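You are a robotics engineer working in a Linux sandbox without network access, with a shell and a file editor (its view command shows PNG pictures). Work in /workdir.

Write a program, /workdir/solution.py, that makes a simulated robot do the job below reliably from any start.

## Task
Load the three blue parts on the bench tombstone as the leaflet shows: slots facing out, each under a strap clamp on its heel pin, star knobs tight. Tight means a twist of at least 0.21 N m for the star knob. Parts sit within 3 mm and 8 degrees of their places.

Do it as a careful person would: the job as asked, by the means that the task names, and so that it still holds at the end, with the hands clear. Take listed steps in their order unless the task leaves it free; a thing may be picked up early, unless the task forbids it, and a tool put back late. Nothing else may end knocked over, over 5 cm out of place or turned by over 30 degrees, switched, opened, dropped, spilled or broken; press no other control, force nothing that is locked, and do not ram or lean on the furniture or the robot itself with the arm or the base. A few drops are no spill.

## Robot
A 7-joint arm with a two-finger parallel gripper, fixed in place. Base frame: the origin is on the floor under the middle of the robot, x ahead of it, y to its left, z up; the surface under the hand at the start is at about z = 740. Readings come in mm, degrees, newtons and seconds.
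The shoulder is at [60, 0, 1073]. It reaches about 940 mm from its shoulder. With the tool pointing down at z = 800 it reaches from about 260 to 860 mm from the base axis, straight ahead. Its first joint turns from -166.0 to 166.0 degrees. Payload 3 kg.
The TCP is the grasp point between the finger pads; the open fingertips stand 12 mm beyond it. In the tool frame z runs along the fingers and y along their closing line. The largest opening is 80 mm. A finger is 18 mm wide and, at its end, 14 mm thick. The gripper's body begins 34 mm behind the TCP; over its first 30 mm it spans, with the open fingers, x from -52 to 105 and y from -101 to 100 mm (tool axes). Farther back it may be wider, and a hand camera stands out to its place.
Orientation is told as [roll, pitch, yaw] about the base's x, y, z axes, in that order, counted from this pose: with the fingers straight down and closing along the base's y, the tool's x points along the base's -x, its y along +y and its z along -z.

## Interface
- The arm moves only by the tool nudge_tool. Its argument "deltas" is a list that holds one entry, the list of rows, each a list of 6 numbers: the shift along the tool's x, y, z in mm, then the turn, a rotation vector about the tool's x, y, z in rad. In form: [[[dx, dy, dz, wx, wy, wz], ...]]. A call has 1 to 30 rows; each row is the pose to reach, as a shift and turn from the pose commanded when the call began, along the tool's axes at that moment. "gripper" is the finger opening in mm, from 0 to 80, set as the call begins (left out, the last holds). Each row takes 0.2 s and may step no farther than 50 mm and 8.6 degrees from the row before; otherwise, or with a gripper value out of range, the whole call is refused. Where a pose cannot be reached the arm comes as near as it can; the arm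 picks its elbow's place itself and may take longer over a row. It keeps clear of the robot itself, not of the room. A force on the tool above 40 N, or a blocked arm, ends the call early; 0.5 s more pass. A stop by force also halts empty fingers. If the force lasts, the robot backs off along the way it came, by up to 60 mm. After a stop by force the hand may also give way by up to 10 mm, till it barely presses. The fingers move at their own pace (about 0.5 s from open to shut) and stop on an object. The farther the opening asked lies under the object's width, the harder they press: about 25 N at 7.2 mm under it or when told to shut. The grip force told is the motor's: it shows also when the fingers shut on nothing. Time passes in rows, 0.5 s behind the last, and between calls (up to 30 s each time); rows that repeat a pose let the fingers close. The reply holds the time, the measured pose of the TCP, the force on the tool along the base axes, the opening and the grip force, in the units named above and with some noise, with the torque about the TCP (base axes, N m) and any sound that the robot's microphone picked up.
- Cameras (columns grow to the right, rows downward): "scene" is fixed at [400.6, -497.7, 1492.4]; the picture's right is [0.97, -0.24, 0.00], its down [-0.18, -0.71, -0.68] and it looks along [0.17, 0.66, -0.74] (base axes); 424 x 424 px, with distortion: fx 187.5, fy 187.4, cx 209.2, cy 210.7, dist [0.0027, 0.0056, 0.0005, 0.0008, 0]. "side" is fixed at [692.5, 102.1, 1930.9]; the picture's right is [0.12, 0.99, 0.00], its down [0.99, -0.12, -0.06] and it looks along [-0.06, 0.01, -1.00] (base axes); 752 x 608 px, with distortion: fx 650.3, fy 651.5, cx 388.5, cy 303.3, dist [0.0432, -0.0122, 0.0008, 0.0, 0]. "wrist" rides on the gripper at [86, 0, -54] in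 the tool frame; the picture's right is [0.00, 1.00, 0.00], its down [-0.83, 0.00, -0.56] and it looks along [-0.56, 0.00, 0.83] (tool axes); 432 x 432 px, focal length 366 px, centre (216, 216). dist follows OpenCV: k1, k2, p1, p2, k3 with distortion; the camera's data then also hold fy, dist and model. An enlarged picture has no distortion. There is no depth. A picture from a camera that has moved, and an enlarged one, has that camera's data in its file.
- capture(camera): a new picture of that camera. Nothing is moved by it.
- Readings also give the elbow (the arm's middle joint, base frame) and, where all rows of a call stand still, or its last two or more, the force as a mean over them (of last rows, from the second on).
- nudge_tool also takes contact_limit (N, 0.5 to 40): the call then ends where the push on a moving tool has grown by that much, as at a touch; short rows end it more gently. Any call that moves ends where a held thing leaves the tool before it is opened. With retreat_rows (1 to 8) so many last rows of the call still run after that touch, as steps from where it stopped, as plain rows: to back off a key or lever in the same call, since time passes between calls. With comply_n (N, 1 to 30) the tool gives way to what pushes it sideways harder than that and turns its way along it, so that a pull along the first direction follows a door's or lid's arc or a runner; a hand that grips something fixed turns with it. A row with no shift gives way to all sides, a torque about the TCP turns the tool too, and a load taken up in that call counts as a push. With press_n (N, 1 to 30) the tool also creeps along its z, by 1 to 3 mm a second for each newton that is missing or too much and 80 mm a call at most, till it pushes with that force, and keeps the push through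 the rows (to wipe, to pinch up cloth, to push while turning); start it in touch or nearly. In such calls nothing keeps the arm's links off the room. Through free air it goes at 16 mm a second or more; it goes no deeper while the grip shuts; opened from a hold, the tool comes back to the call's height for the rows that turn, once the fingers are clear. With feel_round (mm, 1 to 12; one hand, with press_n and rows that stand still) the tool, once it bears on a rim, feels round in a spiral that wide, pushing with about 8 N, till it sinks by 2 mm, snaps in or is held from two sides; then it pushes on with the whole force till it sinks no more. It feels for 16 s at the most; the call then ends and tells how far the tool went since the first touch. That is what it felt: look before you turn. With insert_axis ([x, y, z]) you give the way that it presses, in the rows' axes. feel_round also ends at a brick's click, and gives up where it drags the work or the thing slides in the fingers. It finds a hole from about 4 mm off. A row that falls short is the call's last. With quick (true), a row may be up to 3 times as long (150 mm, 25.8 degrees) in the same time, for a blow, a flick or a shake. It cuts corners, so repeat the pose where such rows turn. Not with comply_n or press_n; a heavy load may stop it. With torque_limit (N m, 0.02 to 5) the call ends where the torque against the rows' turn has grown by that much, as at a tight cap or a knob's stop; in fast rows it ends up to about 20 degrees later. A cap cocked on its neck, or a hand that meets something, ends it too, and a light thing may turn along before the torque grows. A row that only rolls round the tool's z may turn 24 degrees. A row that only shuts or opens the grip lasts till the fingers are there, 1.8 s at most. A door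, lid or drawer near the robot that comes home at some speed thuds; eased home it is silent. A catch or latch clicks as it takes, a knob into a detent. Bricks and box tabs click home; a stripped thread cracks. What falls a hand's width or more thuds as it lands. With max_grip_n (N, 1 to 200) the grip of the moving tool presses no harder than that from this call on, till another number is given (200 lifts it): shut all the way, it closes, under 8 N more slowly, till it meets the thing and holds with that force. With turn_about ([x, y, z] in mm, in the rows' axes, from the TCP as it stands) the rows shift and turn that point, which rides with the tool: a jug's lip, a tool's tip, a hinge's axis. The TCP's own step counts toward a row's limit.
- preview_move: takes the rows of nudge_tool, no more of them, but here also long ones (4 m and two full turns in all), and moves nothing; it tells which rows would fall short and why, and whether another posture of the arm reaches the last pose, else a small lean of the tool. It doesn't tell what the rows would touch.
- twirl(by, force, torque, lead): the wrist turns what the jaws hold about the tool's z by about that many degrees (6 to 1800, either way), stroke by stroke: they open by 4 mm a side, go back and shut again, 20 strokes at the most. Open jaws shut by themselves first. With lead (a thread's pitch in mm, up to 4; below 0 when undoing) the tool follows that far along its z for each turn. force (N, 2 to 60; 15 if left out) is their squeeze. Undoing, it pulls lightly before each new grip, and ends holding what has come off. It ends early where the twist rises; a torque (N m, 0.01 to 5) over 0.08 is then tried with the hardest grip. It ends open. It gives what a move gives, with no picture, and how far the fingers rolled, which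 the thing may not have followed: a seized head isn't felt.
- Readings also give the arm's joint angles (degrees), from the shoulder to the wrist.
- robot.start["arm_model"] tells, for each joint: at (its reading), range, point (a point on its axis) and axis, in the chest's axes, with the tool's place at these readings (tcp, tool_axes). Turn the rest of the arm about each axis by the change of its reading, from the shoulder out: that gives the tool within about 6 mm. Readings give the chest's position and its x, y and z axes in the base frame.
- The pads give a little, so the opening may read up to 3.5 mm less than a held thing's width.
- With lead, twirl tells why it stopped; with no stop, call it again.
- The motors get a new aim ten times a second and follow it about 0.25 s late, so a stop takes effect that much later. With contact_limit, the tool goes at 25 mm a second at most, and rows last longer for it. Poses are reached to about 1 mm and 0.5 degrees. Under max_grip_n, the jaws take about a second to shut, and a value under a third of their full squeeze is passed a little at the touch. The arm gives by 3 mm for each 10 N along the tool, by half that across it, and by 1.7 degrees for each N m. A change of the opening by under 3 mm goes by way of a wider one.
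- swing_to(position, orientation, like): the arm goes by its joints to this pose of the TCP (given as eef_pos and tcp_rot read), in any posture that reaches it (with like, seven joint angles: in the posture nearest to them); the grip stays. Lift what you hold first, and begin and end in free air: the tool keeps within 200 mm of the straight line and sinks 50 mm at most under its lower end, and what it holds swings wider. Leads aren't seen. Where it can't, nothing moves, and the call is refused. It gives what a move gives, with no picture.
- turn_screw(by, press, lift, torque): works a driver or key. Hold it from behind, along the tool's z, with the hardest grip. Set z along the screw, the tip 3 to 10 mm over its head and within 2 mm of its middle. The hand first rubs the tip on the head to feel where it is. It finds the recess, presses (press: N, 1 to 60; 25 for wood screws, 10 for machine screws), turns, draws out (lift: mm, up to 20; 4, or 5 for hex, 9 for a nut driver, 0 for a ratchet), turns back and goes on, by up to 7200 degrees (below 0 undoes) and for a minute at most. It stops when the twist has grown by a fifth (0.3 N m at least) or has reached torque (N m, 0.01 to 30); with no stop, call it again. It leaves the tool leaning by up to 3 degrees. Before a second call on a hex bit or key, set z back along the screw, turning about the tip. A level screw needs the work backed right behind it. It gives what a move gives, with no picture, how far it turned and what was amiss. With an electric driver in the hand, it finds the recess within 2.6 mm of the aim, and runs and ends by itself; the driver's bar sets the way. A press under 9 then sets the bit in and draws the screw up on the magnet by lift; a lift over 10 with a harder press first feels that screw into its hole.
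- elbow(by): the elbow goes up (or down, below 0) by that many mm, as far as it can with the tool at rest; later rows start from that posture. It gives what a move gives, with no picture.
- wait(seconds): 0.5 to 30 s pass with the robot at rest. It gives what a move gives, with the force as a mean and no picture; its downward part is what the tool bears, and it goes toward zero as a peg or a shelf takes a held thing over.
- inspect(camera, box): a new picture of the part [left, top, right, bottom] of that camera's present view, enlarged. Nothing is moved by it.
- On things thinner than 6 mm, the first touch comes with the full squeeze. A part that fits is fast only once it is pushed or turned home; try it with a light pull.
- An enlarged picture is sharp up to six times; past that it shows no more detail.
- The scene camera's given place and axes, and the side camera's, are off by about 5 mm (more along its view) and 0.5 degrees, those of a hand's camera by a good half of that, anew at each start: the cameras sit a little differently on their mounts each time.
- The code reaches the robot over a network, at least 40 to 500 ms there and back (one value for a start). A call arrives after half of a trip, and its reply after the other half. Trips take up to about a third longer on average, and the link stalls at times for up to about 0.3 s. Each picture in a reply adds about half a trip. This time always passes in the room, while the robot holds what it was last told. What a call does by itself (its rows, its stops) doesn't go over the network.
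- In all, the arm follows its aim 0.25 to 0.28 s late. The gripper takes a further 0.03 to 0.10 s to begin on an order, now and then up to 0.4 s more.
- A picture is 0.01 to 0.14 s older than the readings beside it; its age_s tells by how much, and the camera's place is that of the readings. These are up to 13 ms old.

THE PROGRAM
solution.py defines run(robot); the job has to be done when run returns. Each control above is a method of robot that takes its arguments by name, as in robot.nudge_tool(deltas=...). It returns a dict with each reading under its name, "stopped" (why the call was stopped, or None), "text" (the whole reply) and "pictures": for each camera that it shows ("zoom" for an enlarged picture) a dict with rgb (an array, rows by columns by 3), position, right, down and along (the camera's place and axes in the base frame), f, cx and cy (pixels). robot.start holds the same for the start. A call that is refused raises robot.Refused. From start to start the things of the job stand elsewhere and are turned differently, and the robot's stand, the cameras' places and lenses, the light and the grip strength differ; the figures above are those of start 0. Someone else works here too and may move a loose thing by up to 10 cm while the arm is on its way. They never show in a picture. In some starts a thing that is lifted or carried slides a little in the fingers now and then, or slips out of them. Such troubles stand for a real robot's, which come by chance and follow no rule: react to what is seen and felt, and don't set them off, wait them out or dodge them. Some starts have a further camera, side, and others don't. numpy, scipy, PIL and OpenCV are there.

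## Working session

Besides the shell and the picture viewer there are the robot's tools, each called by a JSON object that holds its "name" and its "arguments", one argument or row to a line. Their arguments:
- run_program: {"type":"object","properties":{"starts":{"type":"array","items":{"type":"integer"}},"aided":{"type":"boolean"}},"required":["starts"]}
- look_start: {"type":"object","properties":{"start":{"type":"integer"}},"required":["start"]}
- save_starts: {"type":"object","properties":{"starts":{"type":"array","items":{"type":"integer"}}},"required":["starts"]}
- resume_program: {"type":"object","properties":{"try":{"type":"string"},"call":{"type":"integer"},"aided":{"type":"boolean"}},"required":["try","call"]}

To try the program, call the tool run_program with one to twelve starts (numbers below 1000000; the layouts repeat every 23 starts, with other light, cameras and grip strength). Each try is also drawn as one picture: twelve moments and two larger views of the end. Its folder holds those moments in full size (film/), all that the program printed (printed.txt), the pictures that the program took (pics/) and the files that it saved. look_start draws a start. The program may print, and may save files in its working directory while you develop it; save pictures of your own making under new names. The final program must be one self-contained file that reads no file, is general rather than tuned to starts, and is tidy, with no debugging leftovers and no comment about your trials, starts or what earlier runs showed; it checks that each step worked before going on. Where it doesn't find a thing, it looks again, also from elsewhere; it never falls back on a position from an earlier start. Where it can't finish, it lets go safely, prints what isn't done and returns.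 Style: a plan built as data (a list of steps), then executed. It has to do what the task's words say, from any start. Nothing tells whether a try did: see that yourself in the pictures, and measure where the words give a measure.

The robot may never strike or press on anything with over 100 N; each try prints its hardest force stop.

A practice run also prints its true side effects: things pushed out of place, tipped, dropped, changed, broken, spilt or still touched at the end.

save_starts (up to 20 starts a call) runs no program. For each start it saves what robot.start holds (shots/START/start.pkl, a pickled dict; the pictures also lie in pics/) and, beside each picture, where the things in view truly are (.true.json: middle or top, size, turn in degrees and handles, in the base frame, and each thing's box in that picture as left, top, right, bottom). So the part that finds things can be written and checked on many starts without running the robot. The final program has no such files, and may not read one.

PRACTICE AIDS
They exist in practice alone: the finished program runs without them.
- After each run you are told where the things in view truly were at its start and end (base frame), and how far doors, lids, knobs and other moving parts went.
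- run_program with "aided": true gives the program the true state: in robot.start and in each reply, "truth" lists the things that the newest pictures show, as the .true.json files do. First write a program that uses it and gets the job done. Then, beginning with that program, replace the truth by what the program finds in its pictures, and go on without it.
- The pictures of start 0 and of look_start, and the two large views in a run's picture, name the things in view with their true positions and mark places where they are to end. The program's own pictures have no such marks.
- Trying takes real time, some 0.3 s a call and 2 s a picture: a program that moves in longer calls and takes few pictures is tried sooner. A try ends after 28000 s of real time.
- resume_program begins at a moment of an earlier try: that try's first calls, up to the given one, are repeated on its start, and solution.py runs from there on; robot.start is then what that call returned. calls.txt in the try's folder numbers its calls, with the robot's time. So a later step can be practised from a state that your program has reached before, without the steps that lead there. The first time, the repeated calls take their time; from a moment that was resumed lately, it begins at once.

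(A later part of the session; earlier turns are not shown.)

{"name": "run_program", "arguments": {
  "starts": [46,49,50,58,59,62,64,67,71,77,79,91]
}}

```text
start 46: the program ran to its end; ended at 1982 s after 750 calls; force stops 0; side effects: none; picture: runs/027_start46/film.png
truly, at the start (base frame, mm): blue part middle [780.0, 286.0, 792.0], turned -103.0 degrees; heel pin middle [759.0, -91.0, 757.0], turned -56.0 degrees; strap clamp middle [505.0, 1.0, 748.0], turned 7.0 degrees; blue part middle [611.0, 483.0, 792.0], turned -86.0 degrees; heel pin middle [541.0, -400.0, 757.0], turned 15.0 degrees; strap clamp middle [404.0, -79.0, 748.0], turned -110.0 degrees; blue part middle [658.0, 397.0, 804.0], turned 86.0 degrees; heel pin middle [724.0, -172.0, 757.0], turned 29.0 degrees; strap clamp middle [755.0, -279.0, 748.0], turned 22.0 degrees; star knob middle [820.0, -163.0, 750.0], turned -80.0 degrees; star knob middle [831.0, -280.0, 750.0], turned -17.0 degrees; star knob middle [448.0, -176.0, 750.0], turned -90.0 degrees
truly, at the end (base frame, mm): blue part middle [635.0, 110.0, 850.0], turned -90.0 degrees; heel pin middle [696.0, 20.0, 889.0], turned 38.0 degrees; strap clamp middle [667.0, 20.0, 910.0], turned -90.0 degrees; blue part middle [636.0, 200.0, 850.0], turned -90.0 degrees; heel pin middle [696.0, 110.0, 889.0], turned -92.0 degrees; strap clamp middle [667.0, 200.0, 910.0], turned -90.0 degrees; blue part middle [636.0, 20.0, 850.0], turned -90.0 degrees; heel pin middle [696.0, 200.0, 889.0], turned -37.0 degrees; strap clamp middle [667.0, 110.0, 910.0], turned -90.0 degrees; star knob middle [666.0, 20.0, 928.0], turned -95.0 degrees; star knob middle [666.0, 110.0, 928.0], turned -153.0 degrees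; star knob middle [666.0, 200.0, 928.0], turned -32.0 degrees
load blue part at the middle station: the blue part slipped out
load blue part at the middle station: the blue part slipped out
load strap clamp at the left station: the strap clamp keeps sliding
load star knob at the middle station: the arm was stopped on its way (the held thing left the tool; the commanded pose is now the measured one)
load star knob at the middle station: the star knob did not come up well
The tombstone is loaded and the knobs are tight.

start 49: the program ran to its end; ended at 1504 s after 484 calls; force stops 0; side effects: none; picture: runs/027_start49/film.png
truly, at the start (base frame, mm): blue part middle [666.0, 388.0, 792.0], turned 1.0 degrees; heel pin middle [497.0, -427.0, 757.0], turned -110.0 degrees; strap clamp middle [688.0, -345.0, 748.0], turned 48.0 degrees; blue part middle [650.0, 203.0, 792.0], turned 5.0 degrees; heel pin middle [526.0, -159.0, 757.0], turned 118.0 degrees; strap clamp middle [459.0, -28.0, 748.0], turned 34.0 degrees; blue part middle [478.0, 299.0, 766.0], turned -76.0 degrees; heel pin middle [767.0, 55.0, 757.0], turned -63.0 degrees; strap clamp middle [735.0, -461.0, 748.0], turned 80.0 degrees; star knob middle [782.0, -244.0, 750.0], turned 122.0 degrees; star knob middle [499.0, -224.0, 750.0], turned 97.0 degrees; star knob middle [611.0, -184.0, 750.0], turned -133.0 degrees
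truly, at the end (base frame, mm): blue part middle [636.0, 10.0, 850.0], turned -90.0 degrees; heel pin middle [696.0, -80.0, 889.0], turned -33.0 degrees; strap clamp middle [667.0, 100.0, 910.0], turned -90.0 degrees; blue part middle [635.0, 100.0, 850.0], turned -90.0 degrees; heel pin middle [696.0, 10.0, 889.0], turned -23.0 degrees; strap clamp middle [667.0, 10.0, 910.0], turned -90.0 degrees; blue part middle [636.0, -80.0, 850.0], turned 90.0 degrees; heel pin middle [696.0, 100.0, 889.0], turned -73.0 degrees; strap clamp middle [667.0, -80.0, 910.0], turned -90.0 degrees; star knob middle [666.0, 100.0, 928.0], turned -46.0 degrees; star knob middle [666.0, 10.0, 928.0], turned -106.0 degrees; star knob middle [666.0, -80.0, 928.0], turned -107.0 degrees
load heel pin at the left station: the arm was stopped on its way (the held thing left the tool; the commanded pose is now the measured one)
The tombstone is loaded and the knobs are tight.

start 50: the program ran to its end; ended at 1682 s after 619 calls; force stops 0; side effects: none; picture: runs/027_start50/film.png
truly, at the start (base frame, mm): blue part middle [753.0, 539.0, 766.0], turned 80.0 degrees; heel pin middle [744.0, -93.0, 757.0], turned -112.0 degrees; strap clamp middle [534.0, 151.0, 748.0], turned -25.0 degrees; blue part middle [514.0, 238.0, 792.0], turned -55.0 degrees; heel pin middle [773.0, -284.0, 757.0], turned 163.0 degrees; strap clamp middle [496.0, 21.0, 748.0], turned 147.0 degrees; blue part middle [828.0, 369.0, 792.0], turned 33.0 degrees; heel pin middle [814.0, 61.0, 757.0], turned 30.0 degrees; strap clamp middle [495.0, -316.0, 748.0], turned -26.0 degrees; star knob middle [814.0, -189.0, 750.0], turned 120.0 degrees; star knob middle [795.0, 1.0,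 750.0], turned 51.0 degrees; star knob middle [705.0, -160.0, 750.0], turned 52.0 degrees
truly, at the end (base frame, mm): blue part middle [636.0, 20.0, 850.0], turned -90.0 degrees; heel pin middle [696.0, 20.0, 889.0], turned -28.0 degrees; strap clamp middle [667.0, 20.0, 910.0], turned -90.0 degrees; blue part middle [636.0, 110.0, 850.0], turned -91.0 degrees; heel pin middle [696.0, 110.0, 889.0], turned 101.0 degrees; strap clamp middle [667.0, 200.0, 910.0], turned -90.0 degrees; blue part middle [636.0, 200.0, 850.0], turned -90.0 degrees; heel pin middle [696.0, 200.0, 889.0], turned -148.0 degrees; strap clamp middle [667.0, 110.0, 910.0], turned -90.0 degrees; star knob middle [666.0, 110.0, 928.0], turned -105.0 degrees; star knob middle [666.0, 20.0, 928.0], turned 16.0 degrees; star knob middle [666.0, 200.0, 928.0], turned 74.0 degrees
load blue part at the right station: the blue part did not come up well
load star knob at the right station: the arm was stopped on its way (the held thing left the tool; the commanded pose is now the measured one)
The tombstone is loaded and the knobs are tight.

start 58: the program ran to its end; ended at 1671 s after 530 calls; force stops 0; side effects: none; picture: runs/027_start58/film.png
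truly, at the start (base frame, mm): blue part middle [663.0, -281.0, 792.0], turned 143.0 degrees; heel pin middle [412.0, -278.0, 749.0], turned 18.0 degrees; strap clamp middle [220.0, -687.0, 748.0], turned 131.0 degrees; blue part middle [565.0, -145.0, 792.0], turned 6.0 degrees; heel pin middle [97.0, -765.0, 757.0], turned -166.0 degrees; strap clamp middle [319.0, -292.0, 748.0], turned 167.0 degrees; blue part middle [811.0, -281.0, 804.0], turned -92.0 degrees; heel pin middle [207.0, -593.0, 757.0], turned 147.0 degrees; strap clamp middle [537.0, -578.0, 748.0], turned 105.0 degrees; star knob middle [329.0, -812.0, 750.0], turned -141.0 degrees; star knob middle [174.0, -767.0, 750.0], turned 127.0 degrees; star knob middle [335.0, -647.0, 750.0], turned -159.0 degrees
truly, at the end (base frame, mm): blue part middle [428.0, -470.0, 850.0], turned -135.0 degrees; heel pin middle [471.0, -513.0, 889.0], turned 122.0 degrees; strap clamp middle [578.0, -366.0, 910.0], turned -135.0 degrees; blue part middle [492.0, -407.0, 850.0], turned -135.0 degrees; heel pin middle [598.0, -386.0, 889.0], turned -12.0 degrees; strap clamp middle [515.0, -430.0, 910.0], turned -135.0 degrees; blue part middle [555.0, -343.0, 850.0], turned -135.0 degrees; heel pin middle [534.0, -450.0, 889.0], turned 173.0 degrees; strap clamp middle [451.0, -493.0, 910.0], turned -135.0 degrees; star knob middle [450.0, -492.0, 928.0], turned 38.0 degrees; star knob middle [513.0, -429.0, 928.0], turned 156.0 degrees; star knob middle [577.0, -365.0, 928.0], turned 97.0 degrees
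The tombstone is loaded and the knobs are tight.

start 59: the program ran to its end; ended at 1472 s after 582 calls; force stops 0; side effects: none; picture: runs/027_start59/film.png
truly, at the start (base frame, mm): blue part middle [535.0, 434.0, 792.0], turned -153.0 degrees; heel pin middle [716.0, -54.0, 757.0], turned -128.0 degrees; strap clamp middle [665.0, -235.0, 748.0], turned -45.0 degrees; blue part middle [576.0, 322.0, 804.0], turned -110.0 degrees; heel pin middle [749.0, 46.0, 749.0], turned 87.0 degrees; strap clamp middle [399.0, -60.0, 748.0], turned -175.0 degrees; blue part middle [814.0, 356.0, 754.0], turned -69.0 degrees; heel pin middle [789.0, -301.0, 757.0], turned -19.0 degrees; strap clamp middle [683.0, -351.0, 748.0], turned -96.0 degrees; star knob middle [560.0, -385.0, 750.0], turned 103.0 degrees; star knob middle [703.0, -425.0, 750.0], turned -137.0 degrees; star knob middle [629.0, -425.0, 750.0], turned 152.0 degrees
truly, at the end (base frame, mm): blue part middle [585.0, 150.0, 850.0], turned -90.0 degrees; heel pin middle [646.0, 150.0, 889.0], turned -140.0 degrees; strap clamp middle [617.0, 150.0, 910.0], turned -90.0 degrees; blue part middle [585.0, 60.0, 850.0], turned -90.0 degrees; heel pin middle [646.0, -30.0, 889.0], turned -149.0 degrees; strap clamp middle [617.0, -30.0, 910.0], turned -90.0 degrees; blue part middle [585.0, -30.0, 850.0], turned 90.0 degrees; heel pin middle [646.0, 60.0, 889.0], turned 153.0 degrees; strap clamp middle [618.0, 59.0, 910.0], turned -90.0 degrees; star knob middle [616.0, 150.0, 928.0], turned -109.0 degrees; star knob middle [616.0, 60.0, 928.0], turned 133.0 degrees; star knob middle [616.0, -30.0, 928.0], turned -107.0 degrees
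load blue part at the right station: the blue part did not come up well
load blue part at the right station: the arm was stopped on its way (the held thing left the tool; the commanded pose is now the measured one)
load star knob at the right station: the arm was stopped on its way (the held thing left the tool; the commanded pose is now the measured one)
The tombstone is loaded and the knobs are tight.

start 62: the program ran to its end; ended at 1254 s after 406 calls; force stops 0; side effects: none; picture: runs/027_start62/film.png
truly, at the start (base frame, mm): blue part middle [671.0, 406.0, 804.0], turned -66.0 degrees; heel pin middle [703.0, -211.0, 757.0], turned -83.0 degrees; strap clamp middle [419.0, -151.0, 748.0], turned -46.0 degrees; blue part middle [781.0, 310.0, 792.0], turned 135.0 degrees; heel pin middle [722.0, 18.0, 757.0], turned -178.0 degrees; strap clamp middle [730.0, -390.0, 748.0], turned -98.0 degrees; blue part middle [794.0, 122.0, 792.0], turned 125.0 degrees; heel pin middle [698.0, -270.0, 757.0], turned -149.0 degrees; strap clamp middle [533.0, -213.0, 748.0], turned -153.0 degrees; star knob middle [472.0, 70.0, 750.0], turned -135.0 degrees; star knob middle [596.0, -365.0, 750.0], turned -11.0 degrees; star knob middle [470.0, -393.0, 750.0], turned -165.0 degrees
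truly, at the end (base frame, mm): blue part middle [585.0, 110.0, 850.0], turned -90.0 degrees; heel pin middle [646.0, 110.0, 889.0], turned -139.0 degrees; strap clamp middle [616.0, 110.0, 910.0], turned -90.0 degrees; blue part middle [585.0, 20.0, 850.0], turned -91.0 degrees; heel pin middle [646.0, 20.0, 889.0], turned -24.0 degrees; strap clamp middle [617.0, 21.0, 910.0], turned -90.0 degrees; blue part middle [586.0, 200.0, 850.0], turned -90.0 degrees; heel pin middle [646.0, 200.0, 889.0], turned -173.0 degrees; strap clamp middle [616.0, 200.0, 910.0], turned -90.0 degrees; star knob middle [616.0, 200.0, 928.0], turned 4.0 degrees; star knob middle [616.0, 110.0, 928.0], turned 125.0 degrees; star knob middle [616.0, 20.0, 928.0], turned 2.0 degrees
The tombstone is loaded and the knobs are tight.

start 64: the program ran to its end; ended at 1409 s after 638 calls; force stops 0; side effects: none; picture: runs/027_start64/film.png
truly, at the start (base frame, mm): blue part middle [656.0, 274.0, 792.0], turned -152.0 degrees; heel pin middle [722.0, -123.0, 757.0], turned -52.0 degrees; strap clamp middle [682.0, -241.0, 748.0], turned -7.0 degrees; blue part middle [756.0, 295.0, 792.0], turned 12.0 degrees; heel pin middle [431.0, 128.0, 757.0], turned -6.0 degrees; strap clamp middle [385.0, -86.0, 748.0], turned -15.0 degrees; blue part middle [675.0, 450.0, 792.0], turned -9.0 degrees; heel pin middle [536.0, -227.0, 757.0], turned -9.0 degrees; strap clamp middle [688.0, -466.0, 748.0], turned 90.0 degrees; star knob middle [560.0, -346.0, 750.0], turned -21.0 degrees; star knob middle [456.0, -83.0, 750.0], turned -31.0 degrees; star knob middle [636.0, -403.0, 750.0], turned 122.0 degrees
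truly, at the end (base frame, mm): blue part middle [586.0, 60.0, 850.0], turned -90.0 degrees; heel pin middle [646.0, -30.0, 889.0], turned -45.0 degrees; strap clamp middle [618.0, 151.0, 910.0], turned -90.0 degrees; blue part middle [586.0, 150.0, 850.0], turned -90.0 degrees; heel pin middle [646.0, 150.0, 889.0], turned 23.0 degrees; strap clamp middle [616.0, -31.0, 910.0], turned -90.0 degrees; blue part middle [586.0, -30.0, 850.0], turned -90.0 degrees; heel pin middle [646.0, 60.0, 889.0], turned -150.0 degrees; strap clamp middle [622.0, 62.0, 927.0], turned -85.0 degrees; star knob middle [560.0, -346.0, 750.0], turned -21.0 degrees; star knob middle [456.0, -83.0, 750.0], turned -31.0 degrees; star knob middle [636.0, -403.0, 750.0], turned 122.0 degrees
inspect strap clamp: something is not in its place
load strap clamp at the middle station: no strap clamp is to be seen
load strap clamp at the middle station: the strap clamp is gone from its place
load strap clamp at the middle station: no strap clamp is to be seen
load strap clamp at the middle station: no strap clamp is to be seen
Not done: load strap clamp at the middle station; inspect strap clamp; load star knob at the middle station; tighten star knob at the middle station; load star knob at the left station; tighten star knob at the left station; load star knob at the right station; tighten star knob at the right station; inspect star knob

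start 67: the program ran to its end; ended at 1432 s after 523 calls; force stops 0; side effects: none; picture: runs/027_start67/film.png
truly, at the start (base frame, mm): blue part middle [449.0, 446.0, 766.0], turned 18.0 degrees; heel pin middle [772.0, 149.0, 757.0], turned 117.0 degrees; strap clamp middle [652.0, -184.0, 748.0], turned 86.0 degrees; blue part middle [630.0, 361.0, 775.0], turned -162.0 degrees; heel pin middle [508.0, 2.0, 757.0], turned -5.0 degrees; strap clamp middle [449.0, -77.0, 748.0], turned 6.0 degrees; blue part middle [761.0, 398.0, 792.0], turned 93.0 degrees; heel pin middle [602.0, -135.0, 757.0], turned -6.0 degrees; strap clamp middle [628.0, -334.0, 748.0], turned 24.0 degrees; star knob middle [786.0, -52.0, 750.0], turned -180.0 degrees; star knob middle [805.0, -277.0, 750.0], turned -155.0 degrees; star knob middle [746.0, -128.0, 750.0], turned 118.0 degrees
truly, at the end (base frame, mm): blue part middle [585.0, 250.0, 850.0], turned -90.0 degrees; heel pin middle [646.0, 250.0, 889.0], turned 98.0 degrees; strap clamp middle [616.0, 70.0, 910.0], turned -90.0 degrees; blue part middle [586.0, 70.0, 850.0], turned 90.0 degrees; heel pin middle [646.0, 70.0, 889.0], turned 137.0 degrees; strap clamp middle [616.0, 250.0, 910.0], turned -90.0 degrees; blue part middle [586.0, 160.0, 850.0], turned -90.0 degrees; heel pin middle [646.0, 160.0, 889.0], turned -134.0 degrees; strap clamp middle [617.0, 161.0, 910.0], turned -90.0 degrees; star knob middle [616.0, 250.0, 928.0], turned -51.0 degrees; star knob middle [616.0, 70.0, 928.0], turned -52.0 degrees; star knob middle [616.0, 160.0, 928.0], turned 70.0 degrees
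The tombstone is loaded and the knobs are tight.

start 71: the program ran to its end; ended at 1360 s after 467 calls; force stops 0; side effects: none; picture: runs/027_start71/film.png
truly, at the start (base frame, mm): blue part middle [726.0, -373.0, 792.0], turned 159.0 degrees; heel pin middle [481.0, -161.0, 757.0], turned 31.0 degrees; strap clamp middle [199.0, -617.0, 748.0], turned -85.0 degrees; blue part middle [732.0, -177.0, 792.0], turned -44.0 degrees; heel pin middle [424.0, -718.0, 757.0], turned 101.0 degrees; strap clamp middle [175.0, -497.0, 748.0], turned 52.0 degrees; blue part middle [775.0, -235.0, 792.0], turned 122.0 degrees; heel pin middle [663.0, -355.0, 757.0], turned 97.0 degrees; strap clamp middle [338.0, -619.0, 748.0], turned -145.0 degrees; star knob middle [249.0, -677.0, 750.0], turned -38.0 degrees; star knob middle [463.0, -609.0, 750.0], turned -69.0 degrees; star knob middle [614.0, -420.0, 750.0], turned 38.0 degrees
truly, at the end (base frame, mm): blue part middle [464.0, -365.0, 850.0], turned -135.0 degrees; heel pin middle [570.0, -343.0, 889.0], turned 9.0 degrees; strap clamp middle [549.0, -323.0, 910.0], turned -135.0 degrees; blue part middle [591.0, -237.0, 850.0], turned -135.0 degrees; heel pin middle [634.0, -280.0, 889.0], turned -101.0 degrees; strap clamp middle [612.0, -260.0, 910.0], turned -135.0 degrees; blue part middle [527.0, -301.0, 850.0], turned -135.0 degrees; heel pin middle [507.0, -408.0, 889.0], turned 113.0 degrees; strap clamp middle [485.0, -387.0, 910.0], turned -135.0 degrees; star knob middle [612.0, -259.0, 928.0], turned 148.0 degrees; star knob middle [549.0, -322.0, 928.0], turned 88.0 degrees; star knob middle [485.0, -386.0, 928.0], turned 150.0 degrees
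The tombstone is loaded and the knobs are tight.

start 77: the program ran to its end; ended at 1377 s after 512 calls; force stops 0; side effects: none; picture: runs/027_start77/film.png
truly, at the start (base frame, mm): blue part middle [727.0, -120.0, 792.0], turned 38.0 degrees; heel pin middle [795.0, -344.0, 757.0], turned -93.0 degrees; strap clamp middle [541.0, -584.0, 748.0], turned 57.0 degrees; blue part middle [862.0, -37.0, 792.0], turned -71.0 degrees; heel pin middle [580.0, -552.0, 757.0], turned -65.0 degrees; strap clamp middle [359.0, -582.0, 748.0], turned 38.0 degrees; blue part middle [730.0, -7.0, 792.0], turned -48.0 degrees; heel pin middle [749.0, -370.0, 757.0], turned 53.0 degrees; strap clamp middle [358.0, -464.0, 748.0], turned 175.0 degrees; star knob middle [682.0, -458.0, 750.0], turned 94.0 degrees; star knob middle [322.0, -718.0, 750.0], turned 101.0 degrees; star knob middle [336.0, -347.0, 750.0], turned -76.0 degrees
truly, at the end (base frame, mm): blue part middle [598.0, -300.0, 850.0], turned -135.0 degrees; heel pin middle [641.0, -344.0, 889.0], turned 113.0 degrees; strap clamp middle [684.0, -259.0, 910.0], turned -134.0 degrees; blue part middle [662.0, -237.0, 850.0], turned -135.0 degrees; heel pin middle [705.0, -280.0, 889.0], turned -123.0 degrees; strap clamp middle [620.0, -323.0, 910.0], turned -135.0 degrees; blue part middle [534.0, -364.0, 850.0], turned -135.0 degrees; heel pin middle [577.0, -407.0, 889.0], turned -92.0 degrees; strap clamp middle [556.0, -387.0, 910.0], turned -135.0 degrees; star knob middle [556.0, -386.0, 928.0], turned -154.0 degrees; star knob middle [683.0, -259.0, 928.0], turned -156.0 degrees; star knob middle [620.0, -322.0, 928.0], turned -36.0 degrees
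load blue part at the right station: the blue part did not come up well
The tombstone is loaded and the knobs are tight.

start 79: the program ran to its end; ended at 1547 s after 571 calls; force stops 0; side effects: none; picture: runs/027_start79/film.png
truly, at the start (base frame, mm): blue part middle [556.0, 488.0, 792.0], turned 27.0 degrees; heel pin middle [721.0, -169.0, 757.0], turned -30.0 degrees; strap clamp middle [544.0, 92.0, 748.0], turned -170.0 degrees; blue part middle [789.0, 277.0, 792.0], turned 52.0 degrees; heel pin middle [419.0, -197.0, 757.0], turned 93.0 degrees; strap clamp middle [676.0, -271.0, 748.0], turned -61.0 degrees; blue part middle [863.0, 333.0, 766.0], turned 162.0 degrees; heel pin middle [729.0, -84.0, 757.0], turned -113.0 degrees; strap clamp middle [646.0, -437.0, 748.0], turned 95.0 degrees; star knob middle [814.0, 77.0, 750.0], turned 137.0 degrees; star knob middle [841.0, -285.0, 750.0], turned 56.0 degrees; star knob middle [810.0, -58.0, 750.0], turned 43.0 degrees
truly, at the end (base frame, mm): blue part middle [635.0, 110.0, 850.0], turned -90.0 degrees; heel pin middle [696.0, 200.0, 889.0], turned 68.0 degrees; strap clamp middle [668.0, 20.0, 910.0], turned -90.0 degrees; blue part middle [635.0, 200.0, 850.0], turned -90.0 degrees; heel pin middle [696.0, 110.0, 889.0], turned 146.0 degrees; strap clamp middle [667.0, 200.0, 910.0], turned -90.0 degrees; blue part middle [635.0, 20.0, 850.0], turned 90.0 degrees; heel pin middle [696.0, 20.0, 889.0], turned 168.0 degrees; strap clamp middle [667.0, 110.0, 910.0], turned -90.0 degrees; star knob middle [666.0, 200.0, 928.0], turned 131.0 degrees; star knob middle [666.0, 20.0, 928.0], turned 13.0 degrees; star knob middle [666.0, 110.0, 928.0], turned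 -165.0 degrees
load strap clamp at the middle station: the strap clamp keeps sliding
load strap clamp at the right station: the strap clamp is gone from its place
The tombstone is loaded and the knobs are tight.

start 91: the program ran to its end; ended at 1758 s after 617 calls; force stops 0; side effects: none; picture: runs/027_start91/film.png
truly, at the start (base frame, mm): blue part middle [607.0, 419.0, 754.0], turned 155.0 degrees; heel pin middle [447.0, -175.0, 757.0], turned 158.0 degrees; strap clamp middle [346.0, -276.0, 748.0], turned 22.0 degrees; blue part middle [534.0, 373.0, 754.0], turned 0.0 degrees; heel pin middle [484.0, -48.0, 757.0], turned -143.0 degrees; strap clamp middle [453.0, -356.0, 748.0], turned 170.0 degrees; blue part middle [741.0, 130.0, 792.0], turned 131.0 degrees; heel pin middle [476.0, -265.0, 749.0], turned 89.0 degrees; strap clamp middle [617.0, -563.0, 748.0], turned 40.0 degrees; star knob middle [674.0, -370.0, 750.0], turned -121.0 degrees; star knob middle [779.0, -469.0, 750.0], turned -125.0 degrees; star knob middle [504.0, -375.0, 750.0], turned 91.0 degrees
truly, at the end (base frame, mm): blue part middle [586.0, -130.0, 850.0], turned 90.0 degrees; heel pin middle [646.0, -40.0, 889.0], turned 29.0 degrees; strap clamp middle [617.0, -40.0, 910.0], turned -90.0 degrees; blue part middle [585.0, 50.0, 850.0], turned -90.0 degrees; heel pin middle [646.0, 50.0, 889.0], turned -144.0 degrees; strap clamp middle [617.0, -129.0, 910.0], turned -90.0 degrees; blue part middle [586.0, -40.0, 850.0], turned 90.0 degrees; heel pin middle [646.0, -130.0, 889.0], turned 107.0 degrees; strap clamp middle [616.0, 50.0, 910.0], turned -90.0 degrees; star knob middle [616.0, -40.0, 928.0], turned 18.0 degrees; star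 knob middle [616.0, -130.0, 928.0], turned 76.0 degrees; star knob middle [616.0, 50.0, 928.0], turned 139.0 degrees
load blue part at the middle station: the arm was stopped on its way (the held thing left the tool; the commanded pose is now the measured one)
load blue part at the middle station: the blue part did not come up well
load blue part at the left station: the blue part is not where it was
load blue part at the left station: the arm finds no way
load blue part at the left station: the arm finds no way
load blue part at the left station: the arm finds no way
load blue part at the left station: the arm finds no way
load blue part at the left station: the arm finds no way
load blue part at the left station: the arm finds no way
The tombstone is loaded and the knobs are tight.
```

```bash
cd /workdir && export OMP_NUM_THREADS=1 OPENBLAS_NUM_THREADS=1
grep -l CRASH runs/027*/log.txt; grep -n -A14 "^load strap clamp at the middle" runs/027_start64/log.txt | head -16 | cut -c1-190; grep -A14 "^inspect strap" runs/027_start64/log.txt | cut -c1-160 | head -16;  grep -A1 "^load strap clamp at the [lm]" runs/027_start64/log.txt | head -5
```

```text
74:load strap clamp at the middle station (487 s)
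75-   [call 199]
76-  strap clamp at [ 687.8 -465.6  748. ] cost 0.8 lean 0 grasp [ 2.   0.  14.5]
77-  confirm 0.98 [ 0.3  0.2 -0. ] 0.1
78-  gripped 26.1 off [-0.1  0.3 -0.1]
79-  firm 0.48 [0.22 0.15 0.01] [-0.  -0.1  0.2]
80-  slid 0.76 [-0.07  0.05 -1.14] [-0.   4.8  0.4]
81-  firm 0.67 [-0.22 -0.02 -0.01] [ 0.   0.2 -0. ]
82-  slid 0.77 [-3.05 -0.01  2.84] [-0.  -1.7 -0.1]
83-  firm 0.74 [ 0.43 -0.01  0.06] [-0.  -0.1 -0. ]
84-  slid 0.70 [ 1.34 -0.04 -0.78] [-0.   0.4 -0.2]
85-  entry off [0.3 0.2 0.1]
86-  left 18.9 early 0.0 off [ 0.6  0.5 18.9] force [0.6, 0.1, -0.1]
87-load strap clamp at the left station (533 s)
88-   [call 224]
--
inspect strap clamp (643 s)
   [call 274]
  blue part 0.0 0.78 [-0.2  0.3 -1.9] 0.2
  blue part 90.0 0.78 [ 0.1  0.3 -1.8] 0.1
  blue part -90.0 0.78 [-0.3 -0.2 -1.6] 0.1
  strap clamp 0.0 0.23 [0.8 1.9 5.9] -0.2
  strap clamp 90.0 0.71 [ 0.7  1.  -1.1] 0.0
  strap clamp -90.0 0.72 [-0.4 -0.7 -0.7] -0.2
!! inspect strap clamp: something is not in its place
load strap clamp at the middle station (663 s)
   [call 283]
survey knob [456 -84 751] 0 | knob [ 560 -347  751] 0 | knob [ 636 -404  751] 0
survey knob [456 -84 751] 0 | knob [ 560 -347  751] 0 | knob [ 636 -404  751] 0
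survey knob [456 -84 751] 0 | knob [ 560 -347  751] 0 | knob [ 636 -404  751] 0
  doubt strap clamp [622.  51. 887.]
load strap clamp at the middle station (487 s)
   [call 199]
--
load strap clamp at the left station (533 s)
   [call 224]
```

```bash
cd /workdir && ls && wc -l src/*
```

```text
P0.pkl
ba0.py
ba1.py
base.py
benches.pkl
build.py
devlib.py
ds.py
final_preview.py
leaflets.pkl
lg.sh
lib.py
m1.py
m2.py
mont.py
p_probe.py
p_survey.py
pics
rec.py
replay.py
runs
shots
solution.py
src
src_026
st.py
start0
sub.py
t1.py
t10.py
t11.py
t12.py
t13.py
t14.py
t15.py
t16.py
t17.py
t18.py
t19.py
t2.py
t20.py
t21.py
t22.py
t23.py
t24.py
t25.py
t26.py
t27.py
t28.py
t3.py
t30.py
t31.py
t32.py
t33.py
t34.py
t35.py
t36.py
t4.py
t5.py
t6.py
t7.py
t8.py
t9.py
tools.py
unused.py
v
x1.py
x2.py
   50 src/dev.py
  225 src/s1_geometry.py
  143 src/s2_arm.py
  303 src/s3_camera.py
  355 src/s4_scene.py
  106 src/s5_pilot.py
  273 src/s6_planner.py
  139 src/s7_eyes.py
  396 src/s8_job.py
 1990 total
Rack, bar, table (x -380..440, y+-615) ARE fixed in the bench frame; only the leaflet varies (foot x 195..260, yaw +-10). Survey dataset for all 23 layouts: runs/011-015 (ds.py: rundir(n), views(dir), truth(n); benches.pkl = (bench, cam correction)); last 13 views = 5 calib + 8 overhead. Bench fit good to 0.3mm; accept guess if single-view fit share>0.6. Start tool pose varies (z>=1069, rot 0).
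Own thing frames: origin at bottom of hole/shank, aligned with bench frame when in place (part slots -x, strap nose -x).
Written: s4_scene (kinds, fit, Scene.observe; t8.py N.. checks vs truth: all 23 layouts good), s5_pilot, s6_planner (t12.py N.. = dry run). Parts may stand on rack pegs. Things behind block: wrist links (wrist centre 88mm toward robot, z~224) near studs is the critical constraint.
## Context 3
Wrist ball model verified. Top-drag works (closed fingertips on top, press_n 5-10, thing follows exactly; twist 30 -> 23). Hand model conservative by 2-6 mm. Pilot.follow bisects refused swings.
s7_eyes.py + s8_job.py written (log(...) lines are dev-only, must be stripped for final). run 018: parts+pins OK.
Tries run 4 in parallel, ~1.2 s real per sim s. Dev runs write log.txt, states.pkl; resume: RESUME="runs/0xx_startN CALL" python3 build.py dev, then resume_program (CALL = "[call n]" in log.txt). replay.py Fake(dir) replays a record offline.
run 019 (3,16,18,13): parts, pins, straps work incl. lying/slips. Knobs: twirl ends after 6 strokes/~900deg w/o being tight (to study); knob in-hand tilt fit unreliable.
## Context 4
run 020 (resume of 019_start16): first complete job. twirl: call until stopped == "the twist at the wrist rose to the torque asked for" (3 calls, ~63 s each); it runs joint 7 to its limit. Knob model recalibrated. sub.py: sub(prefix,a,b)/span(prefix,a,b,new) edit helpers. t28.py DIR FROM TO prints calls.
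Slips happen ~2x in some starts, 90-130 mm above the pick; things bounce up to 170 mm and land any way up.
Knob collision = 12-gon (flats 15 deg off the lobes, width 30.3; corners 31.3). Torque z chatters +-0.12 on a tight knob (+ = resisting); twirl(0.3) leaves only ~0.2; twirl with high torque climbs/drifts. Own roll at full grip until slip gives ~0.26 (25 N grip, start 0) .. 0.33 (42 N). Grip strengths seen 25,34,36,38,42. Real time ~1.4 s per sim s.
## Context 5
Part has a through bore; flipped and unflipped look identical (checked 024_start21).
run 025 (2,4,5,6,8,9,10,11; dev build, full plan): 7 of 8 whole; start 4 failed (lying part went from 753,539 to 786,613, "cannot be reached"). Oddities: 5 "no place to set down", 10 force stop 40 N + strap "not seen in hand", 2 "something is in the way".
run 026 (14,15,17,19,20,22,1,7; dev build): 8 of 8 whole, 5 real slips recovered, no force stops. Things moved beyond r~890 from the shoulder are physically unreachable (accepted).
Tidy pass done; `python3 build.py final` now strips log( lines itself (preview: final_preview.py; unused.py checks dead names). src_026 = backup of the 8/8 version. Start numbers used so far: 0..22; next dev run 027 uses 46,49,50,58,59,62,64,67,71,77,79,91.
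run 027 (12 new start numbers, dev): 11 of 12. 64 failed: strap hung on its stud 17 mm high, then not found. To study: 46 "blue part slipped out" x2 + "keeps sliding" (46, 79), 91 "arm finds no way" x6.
```

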